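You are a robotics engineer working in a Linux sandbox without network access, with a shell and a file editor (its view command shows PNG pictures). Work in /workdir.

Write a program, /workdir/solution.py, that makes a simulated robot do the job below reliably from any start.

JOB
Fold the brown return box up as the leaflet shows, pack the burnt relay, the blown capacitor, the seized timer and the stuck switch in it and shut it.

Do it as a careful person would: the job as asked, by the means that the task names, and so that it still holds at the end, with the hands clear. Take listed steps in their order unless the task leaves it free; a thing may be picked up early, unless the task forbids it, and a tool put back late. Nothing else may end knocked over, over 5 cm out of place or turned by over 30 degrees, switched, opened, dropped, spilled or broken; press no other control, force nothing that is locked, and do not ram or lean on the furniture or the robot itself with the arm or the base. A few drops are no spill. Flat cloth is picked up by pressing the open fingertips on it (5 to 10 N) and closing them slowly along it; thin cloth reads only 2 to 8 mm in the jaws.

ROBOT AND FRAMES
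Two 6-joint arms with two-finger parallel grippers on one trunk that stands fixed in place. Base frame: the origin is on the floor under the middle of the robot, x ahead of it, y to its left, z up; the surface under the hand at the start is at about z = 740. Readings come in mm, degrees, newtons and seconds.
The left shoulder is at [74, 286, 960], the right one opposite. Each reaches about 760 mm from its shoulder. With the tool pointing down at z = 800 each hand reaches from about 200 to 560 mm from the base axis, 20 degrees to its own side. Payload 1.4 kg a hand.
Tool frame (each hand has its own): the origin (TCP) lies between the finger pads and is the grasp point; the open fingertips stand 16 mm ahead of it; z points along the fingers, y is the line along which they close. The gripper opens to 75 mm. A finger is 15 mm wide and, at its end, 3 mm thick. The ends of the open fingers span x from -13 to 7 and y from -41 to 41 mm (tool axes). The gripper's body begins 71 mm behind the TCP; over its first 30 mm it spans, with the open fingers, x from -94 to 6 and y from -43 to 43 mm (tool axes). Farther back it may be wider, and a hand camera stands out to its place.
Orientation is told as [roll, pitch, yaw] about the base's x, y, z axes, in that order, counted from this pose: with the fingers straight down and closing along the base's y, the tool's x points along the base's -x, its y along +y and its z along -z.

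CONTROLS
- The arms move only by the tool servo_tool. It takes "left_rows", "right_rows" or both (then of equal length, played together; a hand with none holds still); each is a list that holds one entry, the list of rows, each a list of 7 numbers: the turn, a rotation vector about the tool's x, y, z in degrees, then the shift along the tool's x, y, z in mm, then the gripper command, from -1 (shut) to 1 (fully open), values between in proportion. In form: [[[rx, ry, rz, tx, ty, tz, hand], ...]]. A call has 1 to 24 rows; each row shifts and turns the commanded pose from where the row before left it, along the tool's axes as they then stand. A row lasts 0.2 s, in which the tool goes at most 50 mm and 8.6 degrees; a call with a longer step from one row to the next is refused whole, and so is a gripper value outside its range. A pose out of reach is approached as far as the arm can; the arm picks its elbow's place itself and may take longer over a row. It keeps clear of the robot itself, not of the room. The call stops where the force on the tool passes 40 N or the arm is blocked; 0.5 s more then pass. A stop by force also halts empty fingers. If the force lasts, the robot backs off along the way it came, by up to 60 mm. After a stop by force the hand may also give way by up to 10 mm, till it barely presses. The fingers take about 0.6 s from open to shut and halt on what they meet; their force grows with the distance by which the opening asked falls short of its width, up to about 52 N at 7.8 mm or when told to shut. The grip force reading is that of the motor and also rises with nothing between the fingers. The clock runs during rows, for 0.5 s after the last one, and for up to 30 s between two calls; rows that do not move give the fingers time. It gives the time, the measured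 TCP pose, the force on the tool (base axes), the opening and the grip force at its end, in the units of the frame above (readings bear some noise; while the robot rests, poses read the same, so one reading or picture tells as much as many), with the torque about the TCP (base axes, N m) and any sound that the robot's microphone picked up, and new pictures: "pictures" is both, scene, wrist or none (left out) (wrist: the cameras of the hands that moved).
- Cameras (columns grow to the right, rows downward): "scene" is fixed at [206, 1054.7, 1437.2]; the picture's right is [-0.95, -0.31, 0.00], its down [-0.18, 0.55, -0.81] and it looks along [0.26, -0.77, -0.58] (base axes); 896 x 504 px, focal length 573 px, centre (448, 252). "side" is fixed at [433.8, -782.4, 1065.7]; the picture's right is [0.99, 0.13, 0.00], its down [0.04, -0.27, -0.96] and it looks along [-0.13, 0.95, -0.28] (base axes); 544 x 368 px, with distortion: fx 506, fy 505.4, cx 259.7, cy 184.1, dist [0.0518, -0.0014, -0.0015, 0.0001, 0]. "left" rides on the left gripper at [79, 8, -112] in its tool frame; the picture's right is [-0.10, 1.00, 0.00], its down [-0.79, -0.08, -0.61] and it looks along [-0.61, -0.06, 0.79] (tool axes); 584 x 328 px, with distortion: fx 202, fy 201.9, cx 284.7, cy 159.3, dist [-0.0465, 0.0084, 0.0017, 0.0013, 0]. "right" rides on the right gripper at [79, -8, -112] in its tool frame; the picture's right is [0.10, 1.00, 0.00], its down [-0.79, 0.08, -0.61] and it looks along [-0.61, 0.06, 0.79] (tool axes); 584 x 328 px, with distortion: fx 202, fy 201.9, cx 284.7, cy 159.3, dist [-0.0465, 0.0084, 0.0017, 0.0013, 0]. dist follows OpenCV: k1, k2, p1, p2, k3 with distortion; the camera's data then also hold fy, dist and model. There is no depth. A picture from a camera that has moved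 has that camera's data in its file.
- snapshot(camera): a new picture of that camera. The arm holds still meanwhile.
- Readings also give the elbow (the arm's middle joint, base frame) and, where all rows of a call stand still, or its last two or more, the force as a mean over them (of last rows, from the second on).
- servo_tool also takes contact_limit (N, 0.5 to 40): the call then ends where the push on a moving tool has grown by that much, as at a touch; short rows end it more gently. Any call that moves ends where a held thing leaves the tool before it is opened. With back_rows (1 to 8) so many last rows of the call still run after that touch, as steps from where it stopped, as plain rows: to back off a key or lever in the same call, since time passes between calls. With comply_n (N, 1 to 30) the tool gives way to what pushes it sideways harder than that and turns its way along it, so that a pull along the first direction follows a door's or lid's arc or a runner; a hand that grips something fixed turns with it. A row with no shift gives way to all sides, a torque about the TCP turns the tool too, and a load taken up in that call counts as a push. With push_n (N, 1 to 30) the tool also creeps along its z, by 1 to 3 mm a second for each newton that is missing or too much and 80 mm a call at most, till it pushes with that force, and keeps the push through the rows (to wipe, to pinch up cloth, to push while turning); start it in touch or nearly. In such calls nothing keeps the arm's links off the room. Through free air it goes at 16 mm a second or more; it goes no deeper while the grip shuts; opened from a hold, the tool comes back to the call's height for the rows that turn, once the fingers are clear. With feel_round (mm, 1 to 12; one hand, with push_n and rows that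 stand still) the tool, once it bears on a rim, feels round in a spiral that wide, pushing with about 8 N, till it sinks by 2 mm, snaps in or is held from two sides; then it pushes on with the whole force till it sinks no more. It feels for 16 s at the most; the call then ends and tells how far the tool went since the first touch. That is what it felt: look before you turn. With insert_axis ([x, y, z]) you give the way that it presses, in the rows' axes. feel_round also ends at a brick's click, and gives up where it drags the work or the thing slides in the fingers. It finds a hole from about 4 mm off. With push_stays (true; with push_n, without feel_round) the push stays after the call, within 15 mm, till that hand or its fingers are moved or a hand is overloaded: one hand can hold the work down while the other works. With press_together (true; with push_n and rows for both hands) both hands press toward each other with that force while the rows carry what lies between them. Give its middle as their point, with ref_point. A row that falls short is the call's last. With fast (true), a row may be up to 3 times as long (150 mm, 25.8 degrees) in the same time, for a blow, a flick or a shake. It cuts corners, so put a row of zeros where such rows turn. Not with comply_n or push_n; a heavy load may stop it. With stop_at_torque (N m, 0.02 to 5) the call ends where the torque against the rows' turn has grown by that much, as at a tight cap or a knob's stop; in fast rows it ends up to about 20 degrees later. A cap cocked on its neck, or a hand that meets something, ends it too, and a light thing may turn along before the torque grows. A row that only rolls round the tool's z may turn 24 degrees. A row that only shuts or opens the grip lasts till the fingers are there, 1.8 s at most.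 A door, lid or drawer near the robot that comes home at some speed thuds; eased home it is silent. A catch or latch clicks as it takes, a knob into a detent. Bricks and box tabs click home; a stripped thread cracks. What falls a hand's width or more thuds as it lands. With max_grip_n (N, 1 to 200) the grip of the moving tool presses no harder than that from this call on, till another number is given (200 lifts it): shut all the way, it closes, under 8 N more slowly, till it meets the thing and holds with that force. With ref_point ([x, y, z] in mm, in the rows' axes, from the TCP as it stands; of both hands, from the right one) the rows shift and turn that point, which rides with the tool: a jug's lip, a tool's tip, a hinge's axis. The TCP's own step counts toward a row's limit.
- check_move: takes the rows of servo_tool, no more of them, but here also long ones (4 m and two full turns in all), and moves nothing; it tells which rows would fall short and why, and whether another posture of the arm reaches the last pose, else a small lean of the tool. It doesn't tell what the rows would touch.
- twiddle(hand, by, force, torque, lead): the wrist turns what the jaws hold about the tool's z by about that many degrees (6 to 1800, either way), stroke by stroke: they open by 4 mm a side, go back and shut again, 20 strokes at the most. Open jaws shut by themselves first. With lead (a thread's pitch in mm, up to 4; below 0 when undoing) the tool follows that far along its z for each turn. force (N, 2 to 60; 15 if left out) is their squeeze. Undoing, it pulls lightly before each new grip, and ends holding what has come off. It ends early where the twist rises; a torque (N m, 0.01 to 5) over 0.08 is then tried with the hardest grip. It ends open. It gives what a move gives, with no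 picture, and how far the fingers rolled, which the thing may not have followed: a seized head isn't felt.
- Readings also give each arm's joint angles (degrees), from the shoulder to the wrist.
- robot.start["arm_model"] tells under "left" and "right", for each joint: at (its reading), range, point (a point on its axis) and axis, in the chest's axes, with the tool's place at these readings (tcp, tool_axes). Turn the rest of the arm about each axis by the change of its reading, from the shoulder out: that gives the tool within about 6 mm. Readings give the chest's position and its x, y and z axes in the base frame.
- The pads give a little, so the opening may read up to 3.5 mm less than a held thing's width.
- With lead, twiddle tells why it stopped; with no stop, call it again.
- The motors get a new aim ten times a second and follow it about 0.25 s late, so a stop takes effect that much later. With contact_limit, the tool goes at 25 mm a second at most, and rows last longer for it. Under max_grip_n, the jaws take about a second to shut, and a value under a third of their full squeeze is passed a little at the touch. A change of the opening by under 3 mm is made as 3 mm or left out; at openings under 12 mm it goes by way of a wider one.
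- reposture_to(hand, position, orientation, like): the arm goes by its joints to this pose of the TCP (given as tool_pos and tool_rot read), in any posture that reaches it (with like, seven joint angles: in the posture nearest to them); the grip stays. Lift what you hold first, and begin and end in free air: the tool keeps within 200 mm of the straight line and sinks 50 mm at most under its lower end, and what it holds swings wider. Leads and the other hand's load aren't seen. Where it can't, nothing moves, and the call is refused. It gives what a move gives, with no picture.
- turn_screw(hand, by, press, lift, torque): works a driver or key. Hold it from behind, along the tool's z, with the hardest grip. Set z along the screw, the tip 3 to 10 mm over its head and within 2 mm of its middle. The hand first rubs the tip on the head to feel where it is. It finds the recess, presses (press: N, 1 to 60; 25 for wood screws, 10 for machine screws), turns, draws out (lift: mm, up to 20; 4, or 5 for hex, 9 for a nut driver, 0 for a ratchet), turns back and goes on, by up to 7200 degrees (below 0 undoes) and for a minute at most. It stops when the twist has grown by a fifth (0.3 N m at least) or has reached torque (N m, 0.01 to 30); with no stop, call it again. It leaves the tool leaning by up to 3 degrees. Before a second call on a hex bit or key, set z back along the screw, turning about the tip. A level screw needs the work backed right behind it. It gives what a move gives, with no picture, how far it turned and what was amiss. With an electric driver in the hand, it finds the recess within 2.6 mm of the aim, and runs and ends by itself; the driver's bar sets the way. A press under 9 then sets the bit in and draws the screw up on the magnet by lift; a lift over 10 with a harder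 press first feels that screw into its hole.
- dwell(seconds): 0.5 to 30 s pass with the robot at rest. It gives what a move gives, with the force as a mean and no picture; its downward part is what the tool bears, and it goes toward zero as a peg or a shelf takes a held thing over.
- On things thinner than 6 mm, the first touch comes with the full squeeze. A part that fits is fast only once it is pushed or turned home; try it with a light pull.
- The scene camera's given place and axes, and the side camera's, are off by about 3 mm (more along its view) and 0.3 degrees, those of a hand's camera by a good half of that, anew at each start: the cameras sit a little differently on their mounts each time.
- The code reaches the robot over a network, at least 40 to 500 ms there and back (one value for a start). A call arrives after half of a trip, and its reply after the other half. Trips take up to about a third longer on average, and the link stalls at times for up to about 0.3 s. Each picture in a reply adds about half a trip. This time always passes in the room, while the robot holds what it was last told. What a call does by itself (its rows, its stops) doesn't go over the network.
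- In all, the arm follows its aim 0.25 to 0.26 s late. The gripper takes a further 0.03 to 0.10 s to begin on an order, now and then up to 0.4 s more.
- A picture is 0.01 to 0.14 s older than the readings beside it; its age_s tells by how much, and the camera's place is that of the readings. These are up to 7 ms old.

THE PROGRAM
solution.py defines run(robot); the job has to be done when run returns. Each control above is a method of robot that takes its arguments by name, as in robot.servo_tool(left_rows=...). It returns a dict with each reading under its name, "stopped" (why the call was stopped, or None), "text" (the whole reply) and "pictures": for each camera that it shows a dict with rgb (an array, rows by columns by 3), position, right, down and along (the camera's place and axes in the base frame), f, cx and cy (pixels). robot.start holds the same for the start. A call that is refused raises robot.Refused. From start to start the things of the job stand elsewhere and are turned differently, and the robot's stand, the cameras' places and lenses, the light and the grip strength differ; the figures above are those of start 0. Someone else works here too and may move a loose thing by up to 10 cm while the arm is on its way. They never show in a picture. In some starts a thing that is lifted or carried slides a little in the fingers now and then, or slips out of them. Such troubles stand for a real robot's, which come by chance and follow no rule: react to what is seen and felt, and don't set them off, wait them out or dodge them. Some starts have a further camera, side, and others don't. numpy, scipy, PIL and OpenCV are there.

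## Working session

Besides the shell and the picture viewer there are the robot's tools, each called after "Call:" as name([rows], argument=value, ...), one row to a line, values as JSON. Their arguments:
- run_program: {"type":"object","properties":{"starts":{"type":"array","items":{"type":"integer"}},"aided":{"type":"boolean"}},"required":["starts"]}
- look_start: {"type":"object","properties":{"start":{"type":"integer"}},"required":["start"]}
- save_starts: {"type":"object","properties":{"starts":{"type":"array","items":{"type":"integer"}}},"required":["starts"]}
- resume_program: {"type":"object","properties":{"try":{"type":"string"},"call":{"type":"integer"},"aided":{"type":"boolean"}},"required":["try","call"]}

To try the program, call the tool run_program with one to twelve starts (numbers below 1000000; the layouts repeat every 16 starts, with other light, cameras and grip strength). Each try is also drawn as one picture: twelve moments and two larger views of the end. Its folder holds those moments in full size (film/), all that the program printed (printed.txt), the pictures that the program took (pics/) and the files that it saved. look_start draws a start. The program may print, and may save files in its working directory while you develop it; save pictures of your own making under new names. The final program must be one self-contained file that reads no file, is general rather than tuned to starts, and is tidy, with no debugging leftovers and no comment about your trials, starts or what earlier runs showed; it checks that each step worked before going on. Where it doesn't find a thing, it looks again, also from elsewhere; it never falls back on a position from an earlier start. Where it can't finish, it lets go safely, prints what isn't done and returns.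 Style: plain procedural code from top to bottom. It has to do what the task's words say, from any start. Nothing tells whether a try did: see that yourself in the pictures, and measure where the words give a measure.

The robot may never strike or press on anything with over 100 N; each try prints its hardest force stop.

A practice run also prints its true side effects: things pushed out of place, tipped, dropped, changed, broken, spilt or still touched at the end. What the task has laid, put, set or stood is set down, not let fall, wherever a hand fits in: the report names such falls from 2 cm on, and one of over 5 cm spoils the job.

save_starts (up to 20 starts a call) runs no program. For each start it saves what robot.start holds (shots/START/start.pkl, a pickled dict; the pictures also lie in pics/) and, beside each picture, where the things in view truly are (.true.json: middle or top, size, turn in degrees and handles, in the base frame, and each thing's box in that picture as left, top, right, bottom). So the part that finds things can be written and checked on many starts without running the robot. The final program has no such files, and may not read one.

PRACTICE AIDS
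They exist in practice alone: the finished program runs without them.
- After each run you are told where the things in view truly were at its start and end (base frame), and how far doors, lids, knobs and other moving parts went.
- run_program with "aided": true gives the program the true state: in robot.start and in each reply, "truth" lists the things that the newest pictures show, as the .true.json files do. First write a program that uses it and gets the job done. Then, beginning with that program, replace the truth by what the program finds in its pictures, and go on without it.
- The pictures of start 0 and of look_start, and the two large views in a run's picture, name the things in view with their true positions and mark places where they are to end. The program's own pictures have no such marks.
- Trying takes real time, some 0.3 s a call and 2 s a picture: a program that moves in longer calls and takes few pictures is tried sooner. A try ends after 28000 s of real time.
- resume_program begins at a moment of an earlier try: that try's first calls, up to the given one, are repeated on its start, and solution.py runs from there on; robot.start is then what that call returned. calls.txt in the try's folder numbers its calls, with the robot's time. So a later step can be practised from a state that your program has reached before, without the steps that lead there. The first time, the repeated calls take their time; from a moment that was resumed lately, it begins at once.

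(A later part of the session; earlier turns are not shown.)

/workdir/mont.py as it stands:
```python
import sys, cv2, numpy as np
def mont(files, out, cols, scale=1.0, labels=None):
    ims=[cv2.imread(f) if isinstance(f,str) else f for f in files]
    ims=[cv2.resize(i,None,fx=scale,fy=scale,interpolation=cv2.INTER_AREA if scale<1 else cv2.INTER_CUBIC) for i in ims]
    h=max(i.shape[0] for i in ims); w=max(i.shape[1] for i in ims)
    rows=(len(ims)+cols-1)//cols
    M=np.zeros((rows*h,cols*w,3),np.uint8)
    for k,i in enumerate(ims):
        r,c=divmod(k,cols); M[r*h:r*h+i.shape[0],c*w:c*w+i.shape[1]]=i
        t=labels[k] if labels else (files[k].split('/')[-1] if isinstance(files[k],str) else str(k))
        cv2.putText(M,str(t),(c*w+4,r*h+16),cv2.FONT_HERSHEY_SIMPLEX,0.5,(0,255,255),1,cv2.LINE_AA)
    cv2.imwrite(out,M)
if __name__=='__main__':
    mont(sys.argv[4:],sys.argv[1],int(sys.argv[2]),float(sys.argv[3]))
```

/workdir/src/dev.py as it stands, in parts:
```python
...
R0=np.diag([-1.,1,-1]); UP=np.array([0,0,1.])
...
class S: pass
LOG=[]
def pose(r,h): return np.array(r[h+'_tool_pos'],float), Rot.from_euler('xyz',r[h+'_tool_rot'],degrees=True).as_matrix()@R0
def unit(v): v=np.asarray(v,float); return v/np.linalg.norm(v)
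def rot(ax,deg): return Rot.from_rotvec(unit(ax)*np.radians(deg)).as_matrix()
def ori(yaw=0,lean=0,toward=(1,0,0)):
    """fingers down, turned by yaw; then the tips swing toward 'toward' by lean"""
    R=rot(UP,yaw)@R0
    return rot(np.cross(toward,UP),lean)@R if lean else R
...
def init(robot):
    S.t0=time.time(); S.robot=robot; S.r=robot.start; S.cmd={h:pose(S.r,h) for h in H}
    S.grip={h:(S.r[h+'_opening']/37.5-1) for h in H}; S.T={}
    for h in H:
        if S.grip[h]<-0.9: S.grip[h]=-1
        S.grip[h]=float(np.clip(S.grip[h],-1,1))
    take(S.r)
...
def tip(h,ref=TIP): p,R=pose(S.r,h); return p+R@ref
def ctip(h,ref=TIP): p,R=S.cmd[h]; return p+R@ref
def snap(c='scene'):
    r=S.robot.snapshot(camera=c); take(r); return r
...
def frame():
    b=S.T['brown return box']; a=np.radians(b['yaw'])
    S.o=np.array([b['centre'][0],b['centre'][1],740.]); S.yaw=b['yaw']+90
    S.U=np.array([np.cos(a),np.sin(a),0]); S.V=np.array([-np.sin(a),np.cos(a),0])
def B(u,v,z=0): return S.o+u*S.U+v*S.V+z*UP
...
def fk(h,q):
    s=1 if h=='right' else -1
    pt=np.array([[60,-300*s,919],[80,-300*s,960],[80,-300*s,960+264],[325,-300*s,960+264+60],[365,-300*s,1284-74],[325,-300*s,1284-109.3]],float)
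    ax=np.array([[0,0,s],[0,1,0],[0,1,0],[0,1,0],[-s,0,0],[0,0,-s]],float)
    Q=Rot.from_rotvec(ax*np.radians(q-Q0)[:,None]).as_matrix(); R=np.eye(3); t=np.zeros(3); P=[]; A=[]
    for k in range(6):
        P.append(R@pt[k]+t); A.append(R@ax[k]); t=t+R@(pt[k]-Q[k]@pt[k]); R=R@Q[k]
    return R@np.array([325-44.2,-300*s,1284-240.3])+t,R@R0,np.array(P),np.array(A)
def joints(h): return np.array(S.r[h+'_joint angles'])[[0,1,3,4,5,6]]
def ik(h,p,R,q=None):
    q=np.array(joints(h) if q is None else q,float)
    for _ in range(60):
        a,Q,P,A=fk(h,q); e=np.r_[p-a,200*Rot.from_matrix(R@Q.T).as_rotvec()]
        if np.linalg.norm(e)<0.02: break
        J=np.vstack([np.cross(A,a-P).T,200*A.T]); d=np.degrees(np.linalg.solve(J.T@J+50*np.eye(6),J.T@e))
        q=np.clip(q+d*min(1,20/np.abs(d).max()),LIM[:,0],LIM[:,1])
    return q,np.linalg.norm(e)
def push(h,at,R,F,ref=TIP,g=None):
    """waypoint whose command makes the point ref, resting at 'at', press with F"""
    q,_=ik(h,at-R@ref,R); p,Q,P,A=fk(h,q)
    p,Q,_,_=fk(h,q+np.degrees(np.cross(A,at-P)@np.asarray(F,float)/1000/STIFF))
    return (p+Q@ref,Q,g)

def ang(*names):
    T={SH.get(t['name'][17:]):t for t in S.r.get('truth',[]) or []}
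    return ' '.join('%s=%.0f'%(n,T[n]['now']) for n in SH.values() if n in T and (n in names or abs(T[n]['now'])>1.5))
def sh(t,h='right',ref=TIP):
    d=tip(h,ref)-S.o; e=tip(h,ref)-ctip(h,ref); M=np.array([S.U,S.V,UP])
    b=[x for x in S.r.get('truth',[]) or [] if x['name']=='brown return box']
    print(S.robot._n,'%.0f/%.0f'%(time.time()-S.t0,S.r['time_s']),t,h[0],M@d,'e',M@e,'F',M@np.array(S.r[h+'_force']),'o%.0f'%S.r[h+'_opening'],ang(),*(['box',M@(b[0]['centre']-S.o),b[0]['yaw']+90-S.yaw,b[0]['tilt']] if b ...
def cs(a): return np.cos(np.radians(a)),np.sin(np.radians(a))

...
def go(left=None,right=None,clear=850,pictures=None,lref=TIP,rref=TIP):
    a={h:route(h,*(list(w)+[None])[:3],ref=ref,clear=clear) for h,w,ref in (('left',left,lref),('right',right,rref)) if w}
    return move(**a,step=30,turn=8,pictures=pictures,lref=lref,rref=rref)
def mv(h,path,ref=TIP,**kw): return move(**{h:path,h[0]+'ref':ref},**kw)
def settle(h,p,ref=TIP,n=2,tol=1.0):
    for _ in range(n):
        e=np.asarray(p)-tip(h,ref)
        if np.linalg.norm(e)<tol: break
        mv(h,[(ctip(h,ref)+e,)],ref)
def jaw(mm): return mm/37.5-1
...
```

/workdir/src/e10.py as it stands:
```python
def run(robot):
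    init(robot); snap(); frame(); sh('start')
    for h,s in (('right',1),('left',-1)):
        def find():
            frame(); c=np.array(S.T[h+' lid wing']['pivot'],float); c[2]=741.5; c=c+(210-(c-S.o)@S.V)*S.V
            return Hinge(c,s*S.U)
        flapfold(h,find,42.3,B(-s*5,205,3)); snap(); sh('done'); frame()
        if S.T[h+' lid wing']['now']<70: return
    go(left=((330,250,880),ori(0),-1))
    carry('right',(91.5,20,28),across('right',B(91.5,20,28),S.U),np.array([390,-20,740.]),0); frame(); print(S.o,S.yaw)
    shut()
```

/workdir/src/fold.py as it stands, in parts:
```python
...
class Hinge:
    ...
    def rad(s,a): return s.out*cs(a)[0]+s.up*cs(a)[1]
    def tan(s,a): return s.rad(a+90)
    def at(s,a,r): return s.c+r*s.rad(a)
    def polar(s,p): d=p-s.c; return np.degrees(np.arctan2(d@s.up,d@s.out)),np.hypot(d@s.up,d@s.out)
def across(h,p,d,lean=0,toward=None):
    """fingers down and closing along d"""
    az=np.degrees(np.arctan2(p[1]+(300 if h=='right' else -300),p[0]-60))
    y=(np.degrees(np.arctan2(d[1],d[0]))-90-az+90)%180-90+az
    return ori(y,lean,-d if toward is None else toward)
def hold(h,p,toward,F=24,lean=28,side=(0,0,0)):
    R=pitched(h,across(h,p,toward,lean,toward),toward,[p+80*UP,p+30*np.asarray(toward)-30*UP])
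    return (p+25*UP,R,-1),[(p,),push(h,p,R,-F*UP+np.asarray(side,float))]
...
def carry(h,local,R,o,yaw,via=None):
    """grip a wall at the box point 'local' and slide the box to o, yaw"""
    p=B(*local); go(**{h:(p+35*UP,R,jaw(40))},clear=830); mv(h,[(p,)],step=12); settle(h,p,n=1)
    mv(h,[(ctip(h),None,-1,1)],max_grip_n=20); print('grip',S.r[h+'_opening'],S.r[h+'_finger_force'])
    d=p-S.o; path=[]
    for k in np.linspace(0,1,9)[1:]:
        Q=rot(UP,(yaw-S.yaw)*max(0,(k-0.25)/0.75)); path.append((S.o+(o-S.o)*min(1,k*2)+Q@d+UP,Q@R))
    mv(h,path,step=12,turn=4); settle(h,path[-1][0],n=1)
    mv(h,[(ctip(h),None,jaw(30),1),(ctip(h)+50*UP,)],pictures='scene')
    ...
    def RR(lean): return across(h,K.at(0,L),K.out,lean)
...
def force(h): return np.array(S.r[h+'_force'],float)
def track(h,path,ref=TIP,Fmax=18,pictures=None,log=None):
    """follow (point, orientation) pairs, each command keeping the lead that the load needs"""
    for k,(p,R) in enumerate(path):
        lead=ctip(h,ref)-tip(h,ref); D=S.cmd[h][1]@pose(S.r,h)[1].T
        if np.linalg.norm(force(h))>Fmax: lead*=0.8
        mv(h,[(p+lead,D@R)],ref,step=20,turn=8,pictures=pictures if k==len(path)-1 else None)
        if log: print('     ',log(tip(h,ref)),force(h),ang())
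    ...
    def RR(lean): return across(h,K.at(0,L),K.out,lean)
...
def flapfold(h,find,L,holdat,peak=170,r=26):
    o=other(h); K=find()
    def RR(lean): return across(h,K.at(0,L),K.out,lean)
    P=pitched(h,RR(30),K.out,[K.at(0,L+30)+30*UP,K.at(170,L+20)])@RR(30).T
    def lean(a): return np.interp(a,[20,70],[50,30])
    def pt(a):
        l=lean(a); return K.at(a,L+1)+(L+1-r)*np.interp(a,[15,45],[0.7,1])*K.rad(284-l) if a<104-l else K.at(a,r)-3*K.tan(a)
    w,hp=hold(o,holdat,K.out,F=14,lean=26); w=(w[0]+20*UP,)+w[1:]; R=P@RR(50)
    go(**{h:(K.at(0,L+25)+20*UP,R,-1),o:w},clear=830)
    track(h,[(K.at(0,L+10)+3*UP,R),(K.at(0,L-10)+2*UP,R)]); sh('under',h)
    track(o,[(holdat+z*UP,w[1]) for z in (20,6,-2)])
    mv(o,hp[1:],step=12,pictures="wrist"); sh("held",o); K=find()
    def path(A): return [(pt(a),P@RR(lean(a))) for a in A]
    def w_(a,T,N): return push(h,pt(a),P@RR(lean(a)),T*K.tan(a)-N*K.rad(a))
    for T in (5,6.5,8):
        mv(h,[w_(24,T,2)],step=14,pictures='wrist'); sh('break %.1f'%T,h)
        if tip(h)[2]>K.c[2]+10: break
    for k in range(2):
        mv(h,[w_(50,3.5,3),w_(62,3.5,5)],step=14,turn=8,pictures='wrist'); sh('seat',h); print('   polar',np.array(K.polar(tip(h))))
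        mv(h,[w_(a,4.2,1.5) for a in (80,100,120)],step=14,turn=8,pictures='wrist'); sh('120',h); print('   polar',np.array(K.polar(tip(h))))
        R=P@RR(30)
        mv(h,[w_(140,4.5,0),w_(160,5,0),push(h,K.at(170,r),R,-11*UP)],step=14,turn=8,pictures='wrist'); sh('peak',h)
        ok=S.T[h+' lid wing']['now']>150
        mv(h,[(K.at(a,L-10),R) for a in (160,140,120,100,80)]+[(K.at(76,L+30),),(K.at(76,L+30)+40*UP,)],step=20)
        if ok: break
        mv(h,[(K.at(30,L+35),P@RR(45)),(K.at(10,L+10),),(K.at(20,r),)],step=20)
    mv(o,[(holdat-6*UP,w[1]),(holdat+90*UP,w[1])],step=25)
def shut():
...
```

```bash
cd /workdir; cut -c1-170 runs/044_start8/printed.txt | head -34
```

```text
2 2/683 start r [ 27.1 180.  116.7] e [0. 0. 0.] F [ 0.5 -0.9 -0.8] o0 RBe=74 LBe=87 RS=89 LS=90 WT=87 LID=6 FL=100 box [0. 0. 1.] 0.0 0
   pitched right 0
   pitched left 16
5 18/688 under r [119.4 209.5   2.2] e [-1.   1.9  6.2] F [ 0.3  1.1 -0.4] o0 RBe=74 LBe=87 RS=89 LS=90 IW=92 LID=6 FL=100 box [-0.8 -2.1  1. ] 1.0 0
9 45/692 held l [ -7.5 203.9   2.9] e [36.7 50.4 70.5] F [-0.9 -1.6 13.2] o0 RBe=74 LBe=87 RS=89 LS=90 IW=92 LID=4 RW=11 FL=100 box [-1.9 -1.2 10. ] 1.0 4
10 55/694 break 5.0 r [121.8 208.8   9.4] e [ 23.6  -1.5 -25.3] F [ 5.6 -1.2 -3.7] o0 RBe=74 LBe=87 RS=89 LS=90 IW=92 LID=4 RW=19 FL=100 box [ 0.  0. 10.] 0.0 4
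11 62/695 break 6.5 r [117.2 209.3  19.5] e [ 23.4  -1.5 -23.8] F [ 4.2  3.8 -3.9] o0 RBe=74 LBe=87 RS=89 LS=90 IW=92 LID=4 RW=34 FL=100 box [ 0.  0. 10.] 0.0 4
12 70/696 seat r [118.2 209.1  16. ] e [36.9  5.1 -5.9] F [8.3 2.6 0.8] o0 RBe=74 LBe=87 RS=89 LS=90 IW=92 LID=4 RW=31 FL=100 box [ 0.  0. 10.] 0.0 4
   polar [25.5 33.7]
13 80/698 120 r [115.  208.7  19.3] e [45.6  4.   3.3] F [10.8 -1.2  3.2] o0 RBe=74 LBe=87 RS=89 LS=90 IW=92 LID=4 RW=38 FL=100 box [ 0.  0. 10.] 0.0 4
   polar [33.2 32.5]
14 95/700 peak r [121.8 208.6  -0.8] e [34.5 17.1 41.9] F [ 9.3  2.7 14. ] o0 RBe=74 LBe=87 RS=89 LS=90 IW=92 LID=4 RW=10 FL=100 box [ 0.  0. 10.] 0.0 4
17 135/707 seat r [ 79.5 205.6  27.8] e [-1.8  1.7  5.9] F [-1.1  1.7 -1.6] o0 RBe=74 LBe=87 RS=89 LS=90 IW=92 LID=4 RW=16 FL=100 box [-1.  -0.1 10. ] 0.0 4
   polar [107.5  27.6]
18 144/708 120 r [ 68.  208.5  26.7] e [-1.3  3.8 10.7] F [ 0.2 -1.4  0.5] o0 RBe=74 LBe=87 RS=89 LS=90 IW=92 LID=4 RW=16 FL=100 box [-1.  -0.1 10. ] 0.0 4
   polar [128.1  32.1]
19 156/710 peak r [ 67.5 206.3   1.4] e [-19.8  14.9  44. ] F [ 0.9 -1.   8.4] o0 RBe=74 LBe=87 RS=89 LS=90 IW=92 LID=4 RW=16 FL=100 box [-1.  -0.1 10. ] 0.0 4
23 201/718 done r [110.1 213.9  20.7] e [-2.2  3.9 10.3] F [ 0.5 -1.3  0.9] o0 RBe=74 LBe=87 RS=89 LS=90 WT=87 LID=5 RW=16 FL=100 box [-1.  -0.1  2. ] 0.0 0
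```

```bash
cd /workdir; python3 - <<'EOF'
s=open('src/fold.py').read()
i=s.rindex("    def w_(a,T,N)"); j=s.rindex("    mv(o,[(holdat-6*UP")
b="""    T=4
    for k in range(18):
        a,d=K.polar(tip(h))
        if a>peak-12 or d>L+3: break
        a1=min(a+(22 if a>20 else 16),peak-5); d1=d+np.clip(r-d,-3,3); N=np.interp(a,[0,30,50,80],[1.5,1.5,4,1])*(d>r)
        mv(h,[push(h,K.at(a1,d1),P@RR(np.interp(a1,[30,70],[50,30])),T*K.tan(a1)-N*K.rad(a1))],step=20,turn=8)
        a,d=K.polar(tip(h)); T=np.clip(-force(h)@K.tan(a),0,9); print('   a=%.0f d=%.1f T=%.1f N=%.1f'%(a,d,T,force(h)@K.rad(a)),ang()[-22:])
    R=P@RR(30)
    mv(h,[push(h,K.at(168,min(d,r+4)),R,-11*UP)],step=14,turn=8,pictures='wrist'); sh('peak',h)
    mv(h,[(K.at(a,L-10),R) for a in (160,140,120,100,80)]+[(K.at(76,L+30),),(K.at(76,L+30)+40*UP,)],step=20)
"""
open('src/fold.py','w').write(s[:i]+b+s[j:])
EOF
cat src/dev.py src/fold.py src/e10.py > solution.py
```

```text
(no output)
```

Call:
resume_program(try="037_start8", call=323, aided=true)

```text
start 8: the program ran to its end; ended at 800 s after 88 calls; force stops 0; side effects: none; picture: runs/045_start8/film.png
truly, at the start (base frame, mm): brown return box middle [312.0, 97.0, 741.0], turned -94.0 degrees; burnt relay middle [457.0, -112.0, 750.0], turned 40.0 degrees; brown return box inside top [314.0, 97.0, 743.0], turned -94.0 degrees; blown capacitor middle [372.0, -146.0, 750.0], turned 150.0 degrees; seized timer middle [378.0, -219.0, 751.0], turned -89.0 degrees; stuck switch middle [259.0, -134.0, 750.0], turned 139.0 degrees; brown return box left side middle [321.0, 213.0, 741.0], turned to 0.0 degrees (shut 90.0, open 0.0); brown return box back wall middle [418.0, 89.0, 741.0], turned to -0.0 degrees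 (shut 90.0, open 0.0); brown return box front wall middle [206.0, 106.0, 741.0], turned to -0.0 degrees (shut 90.0, open 0.0); brown return box right side middle [303.0, -18.0, 741.0], turned to 0.0 degrees (shut 90.0, open 0.0); brown return box wall top middle [178.0, 108.0, 741.0], turned to -0.0 degrees (shut 90.0, open 0.0); brown return box left back ear middle [426.0, 205.0, 741.0], turned to 0.0 degrees (shut 90.0, open 0.0); brown return box left front ear middle [214.0, 221.0, 741.0], turned to -0.0 degrees (shut 90.0, open 0.0); brown return box inner wall middle [151.0, 110.0, 741.0], turned to -0.0 degrees (shut 90.0, open 0.0); brown return box right back ear middle [409.0, -26.0, 741.0], turned to 0.0 degrees (shut 90.0, open 0.0); brown return box right front ear middle [196.0, -10.0, 741.0], turned to -0.0 degrees (shut 90.0, open 0.0)
truly, at the end (base frame, mm): brown return box middle [161.0, 153.0, 741.0], turned -142.0 degrees; burnt relay middle [304.0, -444.0, 750.0], turned -35.0 degrees; brown return box inside top [162.0, 151.0, 743.0], turned -142.0 degrees; blown capacitor middle [381.0, -445.0, 750.0], turned 145.0 degrees; seized timer middle [469.0, -452.0, 751.0], turned 148.0 degrees; stuck switch middle [295.0, -361.0, 750.0], turned 153.0 degrees; brown return box lid flap middle [302.0, -28.0, 861.0], turned to 100.3 degrees (shut 90.0, open 0.0); brown return box left lid wing middle [337.0, 65.0, 815.0], turned to 96.8 degrees (shut 90.0, open 0.0); brown return box left back ear middle [259.0, 129.0, 765.0], turned to 87.5 degrees (shut 90.0, open 0.0); brown return box lid middle [277.0, 5.0, 799.0], turned to 33.5 degrees (shut 90.0, open 0.0); brown return box left side middle [232.0, 209.0, 766.0], turned to 91.5 degrees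 (shut 90.0, open 0.0); brown return box right lid wing middle [204.0, -40.0, 815.0], turned to 96.9 degrees (shut 90.0, open 0.0); brown return box back wall middle [226.0, 69.0, 745.0], turned to 7.7 degrees (shut 90.0, open 0.0); brown return box right back ear middle [161.0, 47.0, 766.0], turned to 78.5 degrees (shut 90.0, open 0.0); brown return box wall top middle [112.0, 214.0, 791.0], turned to 87.3 degrees (shut 90.0, open 0.0); brown return box inner wall middle [114.0, 211.0, 767.0], turned to 91.8 degrees (shut 90.0, open 0.0)
truly, parts that move: brown return box left side turns from 90 (shut) to 0 (open) degrees: 0 at the start, 0 to 91.6 on the way, 91.5 at the end; brown return box back wall turns from 90 (shut) to 0 (open) degrees: -0 at the start, -0 to 16.5 on the way, 7.7 at the end; brown return box front wall turns from 90 (shut) to 0 (open) degrees: -0 at the start, -0 to 89.4 on the way, 89.4 at the end; brown return box right side turns from 90 (shut) to 0 (open) degrees: 0 at the start, 0 to 91.1 on the way, 91.1 at the end; brown return box wall top turns from 90 (shut) to 0 (open) degrees: -0 at the start, -0 to 87.3 on the way, 87.3 at the end; brown return box left back ear turns from 90 (shut) to 0 (open) degrees: 0 at the start, 0 to 153.6 on the way, 87.5 at the end; brown return box left front ear turns from 90 (shut) to 0 (open) degrees: -0 at the start, -0 to -0 on the way, -0 at the end; brown return box inner wall turns from 90 (shut) to 0 (open) degrees: -0 at the start, -0 to 91.8 on the way, 91.8 at the end
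0 0
grip 2.3 24.2
[394. -22. 740.] -4.0
   pitched right 24
grip 2.3
75 491/775 under r [ 67.7 224.8   4.9] e [ 9.   6.7 10.1] F [ 2.2 -4.3  1.1] o0 RBe=74 LBe=86 LS=92 FW=89 WT=87 IW=92 LID=8 RW=97 FL=100 box [-8.4 -9.6 32. ] -2.0 4
77 541/780 90 r [ 59.4 103.3 171.9] e [4.4 7.8 1.4] F [0.4 3.4 0.5] o0 RBe=76 LBe=86 LS=92 FW=89 WT=87 IW=92 LID=84 LW=96 RW=97 FL=100 box [ 4.3 10.3 16. ] -3.0 10
78 565/783 135 r [ 49.7  14.7 150.5] e [-0.3 13.8 10.9] F [0.7 2.3 0.4] o0 RBe=148 LBe=154 LS=92 FW=89 WT=87 IW=92 LID=98 LW=110 RW=112 FL=100 box [ 6.6  5.5 15. ] -5.0 10
79 587/786 left off r [ 50.1  11.2 148.7] e [ 0.1 10.3  9.1] F [0.9 1.5 0. ] o0 LBe=88 LS=92 FW=89 WT=87 IW=92 BW=16 LID=60 LW=97 RW=97 FL=100 box [ -41.3 -126.2    1. ] -43.0 0
80 598/788 150 r [ 33.1 -34.7 112.9] e [-1.8  1.4  7.3] F [ 2.  -2.7  0.2] o0 RBe=79 LBe=88 LS=92 WT=87 IW=92 BW=15 LID=58 LW=97 RW=97 FL=100 box [ -78.7 -164.9    1. ] -42.0 0
81 606/789 160 r [ 19.1 -33.8  97.4] e [-2.6  2.8  9.5] F [0.5 0.1 1.6] o0 RBe=79 LBe=88 LS=92 WT=87 IW=92 BW=13 LID=57 LW=97 RW=97 FL=100 box [ -92.9 -176.9    1. ] -41.0 0
82 614/790 170 r [  5.2 -41.2  74. ] e [-2.4  2.9  9.3] F [0.4 1.6 0.7] o0 RBe=78 LBe=88 LS=92 WT=87 IW=92 BW=11 LID=54 LW=97 RW=97 FL=100 box [-110.7 -194.2    1. ] -40.0 0
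83 621/791 180 r [ -0.8 -43.   52.8] e [-3.2  3.5  9.6] F [ 1.4 -0.9  0.6] o0 RBe=78 LBe=88 LS=92 WT=87 IW=92 BW=9 LID=45 LW=97 RW=97 FL=100 box [-130.1 -218.6    1. ] -39.0 0
84 629/792 press r [ 17.6 -59.5  35.2] e [-2.4  2.5  5.3] F [ 1.7 -0.9 -0.2] o0 RBe=78 LBe=88 LS=92 WT=87 IW=92 BW=7 LID=40 LW=97 RW=97 FL=100 box [-147.  -233.8    3. ] -45.0 1
85 639/794 press r [ 41.8 -68.9  13.6] e [-5.   5.3  8.9] F [-0.6  0.4  0.5] o0 RBe=78 LBe=88 LS=92 WT=87 IW=92 BW=4 LID=33 LW=97 RW=97 FL=100 box [-157.3 -244.6    3. ] -48.0 1
86 649/796 off r [  1.1 -53.7  54.1] e [ 1.1 -0.2  1.6] F [ 0.5  0.  -1.1] o0 RBe=78 LBe=88 LS=92 WT=87 IW=92 BW=7 LID=33 LW=97 RW=97 FL=100 box [-158.3 -244.6    1. ] -48.0 0
87 653/797 off r [  0.7 -52.2  64.6] e [0.7 1.3 2.1] F [ 0.2  0.3 -1.2] o0 RBe=78 LBe=88 LS=92 WT=87 IW=92 BW=7 LID=33 LW=97 RW=97 FL=100 box [-158.3 -244.6    1. ] -48.0 0
88 658/798 off r [  0.7 -52.4  82.9] e [0.7 1.1 2.4] F [ 0.2 -0.3 -1.6] o0 RBe=78 LBe=88 LS=92 WT=87 IW=92 BW=7 LID=33 LW=97 RW=97 FL=100 box [-158.3 -244.6    1. ] -48.0 0
89 666/800 off r [  0.5 -52.6 132.5] e [0.5 0.9 2. ] F [-0.8  0.5  0.3] o0 RBe=78 LBe=88 LS=92 WT=87 IW=92 BW=8 LID=34 LW=97 RW=97 FL=100 box [-158.3 -244.6    1. ] -48.0 0
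```

```bash
cd /workdir; cut -c1-170 runs/045_start8/printed.txt | head -48
```

```text
2 2/683 start r [ 27.1 180.  116.7] e [0. 0. 0.] F [ 0.5 -0.9 -0.8] o0 RBe=74 LBe=87 RS=89 LS=90 WT=87 LID=6 FL=100 box [0. 0. 1.] 0.0 0
   pitched right 0
   pitched left 16
5 18/687 under r [119.7 209.2   2.1] e [-0.6  2.7  5.9] F [-0.1  1.6  0.3] o0 RBe=74 LBe=87 RS=89 LS=90 IW=92 LID=6 FL=100 box [-1.8 -2.2  1. ] 1.0 0
9 44/692 held l [ -6.2 204.1   3.4] e [38.  50.6 71. ] F [ 0.7  1.3 13.4] o0 RBe=74 LBe=87 RS=89 LS=90 IW=92 LID=4 RW=11 FL=100 box [-1.8 -2.2 10. ] 1.0 4
   a=8 d=35.4 T=5.5 N=2.7 =92 LID=4 RW=15 FL=100
   a=29 d=33.9 T=7.0 N=2.9 =92 LID=4 RW=32 FL=100
   a=80 d=35.3 T=4.8 N=-1.1 =92 LID=4 RW=79 FL=100
   a=106 d=37.3 T=5.6 N=-0.1 92 LID=4 RW=104 FL=100
   a=126 d=37.0 T=4.2 N=0.3 92 LID=4 RW=124 FL=100
   a=137 d=37.0 T=2.8 N=1.1 92 LID=4 RW=137 FL=100
   a=142 d=36.2 T=4.2 N=0.4 92 LID=4 RW=140 FL=100
   a=151 d=35.1 T=3.9 N=1.8 92 LID=4 RW=150 FL=100
   a=151 d=34.9 T=3.4 N=1.3 92 LID=4 RW=150 FL=100
   a=151 d=34.8 T=3.7 N=1.4 92 LID=4 RW=150 FL=100
   a=151 d=34.6 T=3.9 N=1.3 92 LID=4 RW=151 FL=100
   a=151 d=34.7 T=3.1 N=1.4 92 LID=4 RW=151 FL=100
   a=150 d=34.0 T=2.0 N=2.8 92 LID=4 RW=152 FL=100
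   a=152 d=34.7 T=2.0 N=1.2 92 LID=4 RW=153 FL=100
   a=152 d=34.9 T=3.6 N=1.9 92 LID=4 RW=153 FL=100
   a=155 d=34.8 T=2.8 N=0.4 92 LID=4 RW=155 FL=100
   a=154 d=34.4 T=2.3 N=1.1 92 LID=4 RW=155 FL=100
   a=153 d=35.3 T=2.8 N=0.8 92 LID=4 RW=154 FL=100
28 143/709 peak r [ 58.7 211.    5.4] e [-25.   19.5  46.5] F [-0.8  1.3  8.9] o0 RBe=74 LBe=87 RS=89 LS=90 IW=92 LID=4 RW=172 FL=100 box [ 0.  0. 10.] 0.0 4
31 175/715 done r [104.2 210.  112. ] e [-1.1  0.   0.3] F [-0.2  0.6 -0.1] o0 RBe=74 LBe=87 RS=89 LS=90 WT=87 LID=6 RW=97 FL=100 box [0. 0. 1.] 0.0 0
   pitched left -8
   pitched right -8
34 192/719 under l [-119.4  214.9    6.8] e [-3.7  6.9 13.9] F [-0.5 -0.1  0.8] o0 RBe=74 LBe=87 RS=89 LS=90 IW=92 LID=6 RW=97 FL=100 box [ 1.1 -0.9  1. ] -1.0 0
38 219/724 held r [  6.6 203.8   2. ] e [-38.6  37.   63. ] F [ 0.9 -2.8 11.9] o0 RBe=74 LBe=87 RS=89 LS=90 IW=92 LID=4 LW=13 RW=97 FL=100 box [ 1.1 -0.9 12. ] -1.0 5
   a=22 d=38.4 T=4.2 N=0.9 D=4 LW=24 RW=97 FL=100
   a=35 d=38.0 T=6.1 N=0.6 D=4 LW=35 RW=97 FL=100
   a=75 d=38.6 T=3.4 N=-1.8 D=4 LW=76 RW=97 FL=100
   a=82 d=33.4 T=5.0 N=1.0 D=4 LW=84 RW=97 FL=100
   a=97 d=34.3 T=3.5 N=-0.0 D=4 LW=97 RW=97 FL=100
   a=99 d=32.7 T=4.0 N=1.1 =4 LW=100 RW=97 FL=100
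   a=107 d=31.3 T=4.8 N=0.5 =4 LW=108 RW=97 FL=100
   a=110 d=25.9 T=4.1 N=1.6 =4 LW=112 RW=97 FL=100
   a=110 d=25.8 T=6.3 N=1.2 =4 LW=112 RW=97 FL=100
   a=120 d=26.1 T=5.9 N=1.3 =4 LW=122 RW=97 FL=100
   a=126 d=24.8 T=6.2 N=1.4 =4 LW=130 RW=97 FL=100
   a=139 d=25.2 T=4.0 N=1.8 =4 LW=146 RW=97 FL=100
   a=141 d=24.4 T=6.0 N=0.2 =4 LW=147 RW=97 FL=100
   a=146 d=24.2 T=5.9 N=0.6 =4 LW=153 RW=97 FL=100
   a=149 d=24.1 T=5.6 N=1.2 =4 LW=157 RW=97 FL=100
   a=150 d=24.2 T=4.7 N=1.4 =4 LW=158 RW=97 FL=100
   a=150 d=24.3 T=5.2 N=1.1 =4 LW=158 RW=97 FL=100
   a=155 d=24.0 T=5.4 N=0.0 =4 LW=165 RW=97 FL=100
57 323/741 peak l [-65.2 211.1   7.3] e [21.1 28.4 53. ] F [-0.2  3.3  8.4] o0 RBe=74 LBe=87 RS=89 LS=90 IW=92 LID=4 LW=172 RW=97 FL=100 box [ 0.  0. 12.] 0.0 5
```

```bash
cd /workdir; grep -n "done" runs/045_start8/printed.txt | cut -c1-60; awk '$1>=380 && $1<=386' runs/045_start8/calls.txt
cat > mock.py <<'EOF'
import sys, numpy as np, importlib.util
from scipy.spatial.transform import Rotation as Rot
spec=importlib.util.spec_from_file_location('sol','solution.py'); M=importlib.util.module_from_spec(spec); spec.loader.exec_module(M)
class Mock:
    def __init__(s,box):
        s._n=0; s.t=0; s.box=list(box); s.q={h:np.array([0,20,90,70,90,0.]) for h in M.H}; s.P={h:M.fk(h,s.q[h])[:2] for h in M.H}; s.g={h:-1 for h in M.H}; s.start=s.reply()
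    def reply(s):
        r={'time_s':round(s.t,1),'stopped':None,'text':'time_s','pictures':{}}
        for h in M.H:
            p,R=s.P[h]; r[h+'_tool_pos']=p; r[h+'_tool_rot']=Rot.from_matrix(R@M.R0.T).as_euler('xyz',degrees=True); r[h+'_force']=[0,0,0]; r[h+'_opening']=(s.g[h]+1)*37.5; r[h+'_finger_force']=0
            r[h+'_joint angles']=np.insert(s.q[h],2,0)
        r['truth']=[{'name':'brown return box','centre':[s.box[0],s.box[1],741],'yaw':s.box[2],'tilt':0}]
        return r
    def snapshot(s,camera): s._n+=1; return s.reply()
    def servo_tool(s,**a):
        s._n+=1
        for h in M.H:
            bad=[]
            for row in a.get(h+'_rows',[[]])[0]:
                p,R=s.P[h]; s.P[h]=(p+R@np.array(row[3:6]),R@Rot.from_rotvec(np.radians(row[:3])).as_matrix()); s.g[h]=row[6]
                q,e=M.ik(h,*s.P[h],s.q[h]); s.q[h]=q
                w=s.P[h][0]-225*s.P[h][1][:,2]
                if e>1 or q[2]<35: bad.append((round(e),q.round()))
            if bad: print('   MOCK',s._n,h,len(bad),max(bad,key=lambda b:b[0]))
        s.t+=0.6+0.2*len(a.get('left_rows',a.get('right_rows'))[0]); return s.reply()
if __name__=='__main__':
    r=Mock([float(x) for x in sys.argv[1:4]]); c=M.carry
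    def carry(h,l,R,o,yaw): c(h,l,R,o,yaw); r.box=[o[0],o[1],yaw-90]; M.snap()
    M.carry=carry; M.sh=lambda *a,**k:None; M.run(r); print('time',r.t,'calls',r._n)
EOF
cat >> src/fold.py <<'EOF'
def pin(h,at,toward,F=14,lean=26,above=25):
    w,hp=hold(h,at,toward,F=F,lean=lean); go(**{h:(at+above*UP,w[1],-1)},clear=830)
    track(h,[(at+8*UP,w[1]),(at-2*UP,w[1])]); mv(h,hp[1:],step=12); return w
def unpin(h,at,w,up=70): mv(h,[(at-5*UP,w[1]),(at+up*UP,w[1])],step=25)
def pinchear(h,s):
    R=across(h,B(s*70,60),S.U); c=lambda u,v,z=25:B(s*u,v,z)
    go(**{h:(c(76,100,60),R,jaw(60))},clear=830); mv(h,[(c(76,100),),(c(76,50),)],step=12,pictures='wrist'); sh('pushed',h)
    mv(h,[(c(89,40),None,-1,5)],max_grip_n=20,pictures='wrist'); sh('pinched',h)
    mv(h,[(c(76,45),None,jaw(60),3),(c(76,95),),(c(76,95,70),)],step=15,pictures='wrist'); sh('free',h)
def kink(h,s,peak=55,lean0=30,F=9):
    p=B(s*91.5,35,28); c=B(0,81.5,0); R=rot(S.U,lean0)@across(h,p,S.U)
    go(**{h:(p-40*R[:,2],R,jaw(40))},clear=830); mv(h,[(p,)],step=15); settle(h,p,n=1)
    mv(h,[(ctip(h),None,-1,1)],max_grip_n=50); print('grip',S.r[h+'_opening'],S.r[h+'_finger_force'])
    def w(a,F): Q=rot(S.U,-a); return push(h,c+Q@(p-c),Q@R,-F*UP)
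    mv(h,[w(a,F*min(1,a/14)) for a in np.linspace(0,peak,5)[1:]],step=20,turn=8,pictures='scene'); sh('kinked',h)
    mv(h,[w(a,0) for a in np.linspace(peak,0,4)[1:]],step=20,turn=8)
    mv(h,[(ctip(h),None,jaw(30),1),(ctip(h)-50*R[:,2],)],pictures='scene'); sh('rest',h)
def lp(b,l,r,off=3):
    c=B(0,81.5,1.5)+49*(S.V*cs(b)[0]+UP*cs(b)[1]); a=b+l
    return c+r*(S.V*cs(a)[0]+UP*cs(a)[1])+off*(S.V*cs(a-90)[0]+UP*cs(a-90)[1])
def now(n): return S.T[n]['now']
def shut():
    h='left'; at=B(0,-35,3); w=pin('right',at,S.V,lean=30); frame()
    b,l=now('back wall'),now('lid'); R=across(h,B(0,200),S.V,50)
    e=lp(b,l,153,0); go(left=(e+30*S.V+5*UP,R,-1),clear=860); mv(h,[(e+15*S.V-22*UP,),(e-22*S.V-28*UP,)],step=15,pictures='scene'); sh('under',h)
    mv(h,[(lp(b+(90-b)*k,l,120,12-9*k),) for k in (0.2,0.4,0.6,0.8,1)],step=20,pictures='scene'); sh('up',h)
    mv(h,[(lp(90,l,120,25),),(lp(90,0,25,25),),(lp(90,0,20,3),),(lp(90,0,20,-18),)],step=20,pictures='scene'); sh('wall',h)
    mv(h,[(lp(90,0,60,70),)],step=20); unpin('right',at,w,90); snap(); sh('rest',h); frame()
    R1=across('right',B(0,-90),S.U,35,S.V); print(R1)
    go(right=(B(0,-100,32),R1,1),clear=830); track('right',[(B(0,-92,32),R1)])
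    b,l=now('back wall'),now('lid')
    mv(h,[(lp(b,l,55,15),)]+[(lp(b+(90-b)*k,l,55,0)-12*k*S.V,) for k in (0.3,0.6,1)],step=12,pictures='scene'); sh('90',h); sh('stop','right')
    for l in (25,45,60,72,82,90):
        mv(h,[push(h,lp(90,l,55,2),R,-3.5*S.V-2.5*cs(l)[1]*UP)],step=10,pictures='scene'); sh(str(l),h)
    mv(h,[push(h,lp(90,90,55,2),R,-5*S.V-12*UP)],step=10,pictures='scene'); sh('press',h)
    R1=across('right',B(0,-90),S.V,25,S.V); at=B(0,-55,53)
    mv(h,[push(h,lp(90,90,55,2),R,-3.5*S.V-10*UP)],step=10); mv('right',[(B(0,-120,40),),(B(0,-120,90),)]); w=pin('right',at,S.V,F=20,lean=20); snap(); sh('press2','right')
    mv(h,[(lp(90,90,55,0),R),(lp(90,90,40,70),R)],step=15,pictures='scene'); sh('left off',h)
    for z in (0,12,60): mv('right',[(at+z*UP,w[1])],step=12,pictures='scene'); sh('off','right')
EOF
cat > src/e10.py <<'EOF'
def run(robot):
    init(robot); snap(); frame(); sh('start')
    go(right=(B(100,60,120),ori(0),-1))
    at=B(-45,-10,3); w=pin('left',at,S.U,F=10); pinchear('right',1); unpin('left',at,w)
    go(left=((330,300,880),ori(0),-1)); snap(); frame()
    carry('right',(91.5,20,28),across('right',B(91.5,20,28),S.U),np.array([380,-170,740.]),90); frame(); print(S.o,S.yaw)
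    kink('right',-1); frame()
    shut()
EOF
cat src/dev.py src/fold.py src/e10.py > solution.py; sed -i "s/^def now(n): return S.T\[n\]\['now'\]/def now(n): return S.T[n]['now'] if n in S.T else 20/" solution.py; python3 mock.py 316 -4 -94
```

```text
25:31 175/715 done r [104.2 210.  112. ] e [-1.1  0.   0.3] 
49:60 354/747 done r [  0.9 205.7  92.7] e [ 0.6 -0.3 -0.3] 
380 744.5 s servo_tool
381 746.7 s servo_tool
382 746.8 s snapshot
383 749.9 s servo_tool
384 752.4 s servo_tool
385 753.6 s servo_tool
386 754.4 s servo_tool
   pitched left 0
grip 0.0 0
[ 380. -170.  740.] 90
grip 0.0 0
   pitched right 0
[[-0.  -1.   0. ]
 [-0.8  0.   0.6]
 [-0.6  0.  -0.8]]
   pitched right 0
time 98.8 calls 58
```

```bash
cd /workdir; python3 - <<'EOF'
s=open('src/fold.py').read()
s=s.replace("go(**{h:(c(76,100,60),R,jaw(60))},clear=830); mv(h,[(c(76,100),),(c(76,50),)]","go(**{h:(c(81,104,60),R,jaw(50))},clear=830); mv(h,[(c(81,104),),(c(81,56),)]").replace("mv(h,[(c(89,40),None,-1,5)],max_grip_n=20","mv(h,[(c(89,46),None,-1,5),(c(89,46),None,-1,3)],max_grip_n=30").replace("mv(h,[(c(76,45),None,jaw(60),3),(c(76,95),),(c(76,95,70),)]","mv(h,[(c(81,54),None,jaw(50),3),(c(81,98),),(c(81,98,70),)]")
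s=s.replace("def now(n): return S.T[n]['now']","def now(n): return S.T[n]['now'] if n in S.T else 20")
open('src/fold.py','w').write(s)
EOF
cat src/dev.py src/fold.py src/e10.py > solution.py
```

```text
(no output)
```

Call:
resume_program(try="045_start8", call=382, aided=true)

```text
start 8: the program ran to its end; ended at 855 s after 60 calls; force stops 0; side effects: return box lid is still touched; picture: runs/046_start8/film.png
truly, at the start (base frame, mm): brown return box middle [312.0, 97.0, 741.0], turned -94.0 degrees; burnt relay middle [457.0, -112.0, 750.0], turned 40.0 degrees; brown return box inside top [314.0, 97.0, 743.0], turned -94.0 degrees; blown capacitor middle [372.0, -146.0, 750.0], turned 150.0 degrees; seized timer middle [378.0, -219.0, 751.0], turned -89.0 degrees; stuck switch middle [259.0, -134.0, 750.0], turned 139.0 degrees; brown return box left side middle [321.0, 213.0, 741.0], turned to 0.0 degrees (shut 90.0, open 0.0); brown return box back wall middle [418.0, 89.0, 741.0], turned to -0.0 degrees (shut 90.0, open 0.0); brown return box front wall middle [206.0, 106.0, 741.0], turned to -0.0 degrees (shut 90.0, open 0.0); brown return box right side middle [303.0, -18.0, 741.0], turned to 0.0 degrees (shut 90.0, open 0.0); brown return box wall top middle [178.0, 108.0, 741.0], turned to -0.0 degrees (shut 90.0, open 0.0); brown return box left back ear middle [426.0, 205.0, 741.0], turned to 0.0 degrees (shut 90.0, open 0.0); brown return box left front ear middle [214.0, 221.0, 741.0], turned to -0.0 degrees (shut 90.0, open 0.0); brown return box inner wall middle [151.0, 110.0, 741.0], turned to -0.0 degrees (shut 90.0, open 0.0); brown return box right back ear middle [409.0, -26.0, 741.0], turned to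 0.0 degrees (shut 90.0, open 0.0); brown return box right front ear middle [196.0, -10.0, 741.0], turned to -0.0 degrees (shut 90.0, open 0.0)
truly, at the end (base frame, mm): brown return box middle [373.0, -198.0, 742.0], turned -11.0 degrees; burnt relay middle [304.0, -444.0, 750.0], turned -35.0 degrees; blown capacitor middle [381.0, -445.0, 750.0], turned 145.0 degrees; seized timer middle [469.0, -452.0, 751.0], turned 148.0 degrees; stuck switch middle [295.0, -361.0, 750.0], turned 153.0 degrees; brown return box lid flap middle [362.0, -254.0, 834.0], turned to 100.4 degrees (shut 90.0, open 0.0); brown return box lid middle [377.0, -182.0, 822.0], turned to 71.0 degrees (shut 90.0, open 0.0); brown return box wall top middle [358.0, -275.0, 791.0], turned to 88.9 degrees (shut 90.0, open 0.0); brown return box back wall middle [390.0, -115.0, 766.0], turned to 84.6 degrees (shut 90.0, open 0.0); brown return box inner wall middle [358.0, -271.0, 767.0], turned to 90.3 degrees (shut 90.0, open 0.0); brown return box front wall middle [357.0, -278.0, 766.0], turned to 89.4 degrees (shut 90.0, open 0.0); brown return box left lid wing middle [291.0, -175.0, 806.0], turned to 96.6 degrees (shut 90.0, open 0.0); brown return box left back ear middle [326.0, -108.0, 766.0], turned to 89.3 degrees (shut 90.0, open 0.0); brown return box right lid wing middle [458.0, -209.0, 806.0], turned to 96.6 degrees (shut 90.0, open 0.0); brown return box right back ear middle [451.0, -133.0, 765.0], turned to 89.4 degrees (shut 90.0, open 0.0); brown return box left side middle [284.0, -180.0, 766.0], turned to 90.7 degrees (shut 90.0, open 0.0)
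truly, parts that move: brown return box left side turns from 90 (shut) to 0 (open) degrees: 0 at the start, 0 to 90.9 on the way, 90.7 at the end; brown return box back wall turns from 90 (shut) to 0 (open) degrees: -0 at the start, -0 to 90.5 on the way, 84.6 at the end; brown return box front wall turns from 90 (shut) to 0 (open) degrees: -0 at the start, -0 to 89.4 on the way, 89.4 at the end; brown return box right side turns from 90 (shut) to 0 (open) degrees: 0 at the start, 0 to 91.3 on the way, 91.2 at the end; brown return box wall top turns from 90 (shut) to 0 (open) degrees: -0 at the start, -0 to 89 on the way, 88.9 at the end; brown return box left back ear turns from 90 (shut) to 0 (open) degrees: 0 at the start, 0 to 90.1 on the way, 89.3 at the end; brown return box left front ear turns from 90 (shut) to 0 (open) degrees: -0 at the start, -0 to -0 on the way, -0 at the end; brown return box inner wall turns from 90 (shut) to 0 (open) degrees: -0 at the start, -0 to 91.9 on the way, 90.3 at the end
 FW=89 WT=89 IW=90 BW=47 LID=13 LW=97 RW=97 FL=100 box [  1.6 -12.9   1. ] -2.0 0
[[-0.1 -1.   0.1]
 [-0.8  0.2  0.6]
 [-0.6  0.  -0.8]]
43 397/830 90 l [  0.9  62.5 112.5] e [0.9 5.  8.3] F [-2.2  1.4  0. ] o0 RBe=90 LBe=90 FW=89 WT=89 IW=90 BW=89 LID=18 LW=97 RW=97 FL=100 box [ 2.1 -6.8  2. ] -2.0 0
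43 397/830 stop r [ -2.1 -93.7  31.1] e [2.8 0.5 4.5] F [ 0.5 -1.5  1.1] o75 RBe=90 LBe=90 FW=89 WT=89 IW=90 BW=89 LID=18 LW=97 RW=97 FL=100 box [ 2.1 -6.8  2. ] -2.0 0
44 405/831 25 l [ -0.   55.1 112.4] e [4.  4.5 9.4] F [-3.9  2.2  0.7] o0 RBe=90 LBe=90 FW=89 WT=89 IW=90 BW=90 LID=22 LW=97 RW=97 FL=100 box [ 2.1 -6.8  1. ] -2.0 0
45 414/832 45 l [ -0.7  41.7 103.4] e [ 4.3  5.4 15.3] F [-0.3  2.9  1.1] o0 RBe=90 LBe=90 FW=89 WT=89 IW=90 BW=90 LID=37 LW=97 RW=97 FL=100 box [ 2.1 -6.8  1. ] -2.0 0
46 423/833 60 l [-1.2 31.2 93.7] e [ 4.5  3.  19.2] F [0.5 1.3 1.6] o0 RBe=90 LBe=90 FW=89 WT=89 IW=90 BW=90 LID=52 LW=97 RW=97 FL=100 box [ 2.1 -6.8  1. ] -2.0 0
47 431/834 72 l [-1.3 24.6 83.1] e [ 4.7  0.9 20.2] F [-1.3  1.5  1.9] o0 RBe=90 LBe=90 FW=89 WT=89 IW=90 BW=90 LID=64 LW=97 RW=97 FL=100 box [ 2.1 -6.8  1. ] -2.0 0
48 439/835 82 l [-1.7 20.7 73.8] e [ 4.5 -0.9 20.6] F [-1.8  1.1  2.7] o0 RBe=90 LBe=90 FW=89 WT=89 IW=90 BW=90 LID=74 LW=97 RW=97 FL=100 box [ 2.1 -6.8  1. ] -2.0 0
49 447/836 90 l [-1.6 18.9 65.8] e [ 4.8 -1.9 20.3] F [-3.6  2.9  2.4] o0 RBe=90 LBe=90 FW=89 WT=89 IW=90 BW=90 LID=82 LW=97 RW=97 FL=100 box [ 2.1 -6.8  1. ] -2.0 0
50 460/838 press l [-2.9 21.2 53. ] e [ 23.4 -24.7  64.7] F [-0.5  1.8  9.6] o0 RBe=90 LBe=90 LS=91 FW=89 WT=89 IW=90 BW=90 LID=92 LW=97 FL=100 box [ 2.1 -6.8  1. ] -2.0 0
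   pitched right 0
57 513/848 press2 r [ -1. -61.  43.] e [ 9.4 20.  25.6] F [ 0.9 -0.2 12. ] o0 RBe=90 LBe=90 LS=91 FW=89 WT=89 IW=90 BW=90 LID=92 LW=97 FL=100 box [ 2.1 -6.8  1. ] -2.0 0
58 529/851 left off l [ -1.   42.7 121.9] e [-1.   1.2  1.4] F [ 3.2 -1.4 -0.8] o0 RS=91 LS=91 FW=89 WT=89 IW=90 BW=90 LID=92 LW=97 RW=97 FL=101 box [ 2.1 -6.8  1. ] -2.0 0
59 538/852 off r [  0.5 -55.   55.1] e [0.5 0.  2.1] F [ 1.5 -0.2  0. ] o0 RS=91 LS=91 FW=89 WT=89 IW=90 BW=87 LID=91 LW=97 RW=97 FL=100 box [ 1.9 -5.8  1. ] -2.0 0
60 544/853 off r [  0.7 -54.4  66.4] e [0.7 0.6 1.4] F [ 0.9  0.  -0.6] o0 LBe=90 LS=91 FW=89 WT=89 IW=90 BW=87 LID=87 LW=97 RW=97 FL=100 box [ 1.9 -5.8  2. ] -2.0 0
61 552/855 off r [  0.5 -53.7 114. ] e [0.5 1.3 1. ] F [-0.3  0.2 -1.2] o0 RBe=89 LBe=89 FW=89 WT=89 IW=90 BW=85 LID=71 LW=97 RW=97 FL=100 box [ 2.2 -7.7  2. ] -2.0 0
```

```bash
cd /workdir; cut -c1-170 runs/046_start8/printed.txt | head -16
```

```text
2 2/747 start r [  1.1 207.1  92.6] e [0. 0. 0.] F [ 0.6 -1.2 -0.7] o0 RBe=74 LBe=87 RS=89 LS=90 WT=87 LID=6 LW=97 RW=97 FL=100 box [0. 0. 1.] 0.0 0
   pitched left 0
9 49/759 pushed r [78.9 61.5 28.8] e [-2.1  5.5  3.8] F [-2.   3.9 -1.3] o50 RBe=122 LBe=87 RS=89 LS=90 FW=89 WT=87 IW=92 LID=6 RW=97 box [0. 0. 1.] 0.0 0
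10 64/762 pinched r [85.1 53.5 29.3] e [-3.9  7.5  4.3] F [-1.8  2.7  0.1] o6 RBe=172 LBe=87 RS=91 LS=90 FW=89 WT=87 IW=92 LID=6 RW=97 box [0. 0. 1.] 0.0 0
11 79/764 free r [79.3 98.5 72. ] e [-1.7  0.5  2. ] F [ 1.2  0.3 -0.6] o50 RBe=88 LBe=87 RS=91 LS=90 FW=89 WT=87 IW=92 LID=6 RW=97 box [0. 0. 1.] 0.0 0
grip 2.3 24.4
[ 377. -173.  740.] 86.0
grip 2.0 48.4
27 212/795 kinked r [-96.   77.8  58.2] e [ -4.7 -17.2  30.9] F [-1.5 -3.4  9. ] o2 RBe=88 LBe=88 RS=91 LS=91 FW=89 WT=87 IW=92 BW=55 LID=7 LW=97 box [-3.1 29.9 70. ] -3.
29 237/799 rest r [-91.1  11.8  71.4] e [0.4 1.8 0.1] F [ 0.1  0.3 -1.7] o30 RBe=88 LBe=87 RS=91 LS=91 FW=89 WT=87 IW=92 BW=17 LID=7 LW=97 box [-3.7 -4.3  1. ] -3.0 0
   pitched right 0
35 288/811 under l [  3.9 247.4  58.1] e [3.9 1.1 8.6] F [0.1 0.6 0. ] o0 RBe=88 RS=91 LS=91 FW=89 WT=89 IW=90 LID=9 LW=97 RW=97 FL=100 box [ 1.2 -1.9  2. ] 0.0 0
36 309/815 up l [  0.5  74.2 177.5] e [0.5 5.  7.6] F [-4.6  2.4  0.1] o0 RS=91 LS=91 FW=89 WT=89 IW=90 BW=72 LID=25 LW=97 RW=97 FL=100 box [ 1.2 -1.9  7. ] 0.0 4
37 327/818 wall l [ 2.7 71.5 78.5] e [2.7 8.  8. ] F [-3.3  4.2  2. ] o0 RBe=90 LBe=90 RS=91 LS=91 FW=89 WT=89 IW=90 BW=90 LID=18 RW=97 box [ 1.4 -2.9  6. ] 0.0 3
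40 349/821 rest l [  2.3 151.5 113.9] e [ 2.3 -0.   3.4] F [ 0.5  0.2 -0.2] o0 RS=91 LS=91 FW=89 WT=89 IW=90 BW=47 LID=13 LW=97 RW=97 FL=100 box [  1.6 -12.9   1. ] -2.0 
[[-0.1 -1.   0.1]
```

```bash
cd /workdir; grep -n "heard\|click" runs/046_start8/printed.txt; python3 - <<'EOF'
import cv2,glob
from mont import mont
f=sorted(glob.glob('runs/046_start8/pics/*scene.png'))[-12:]
f=[f[i] for i in (0,3,5,7,9,11)]
mont([cv2.imread(x)[40:260,400:700] for x in f],'v/a.png',3,1.5,[x.split('/')[-1] for x in f])
EOF
```

```text
(no output)
```

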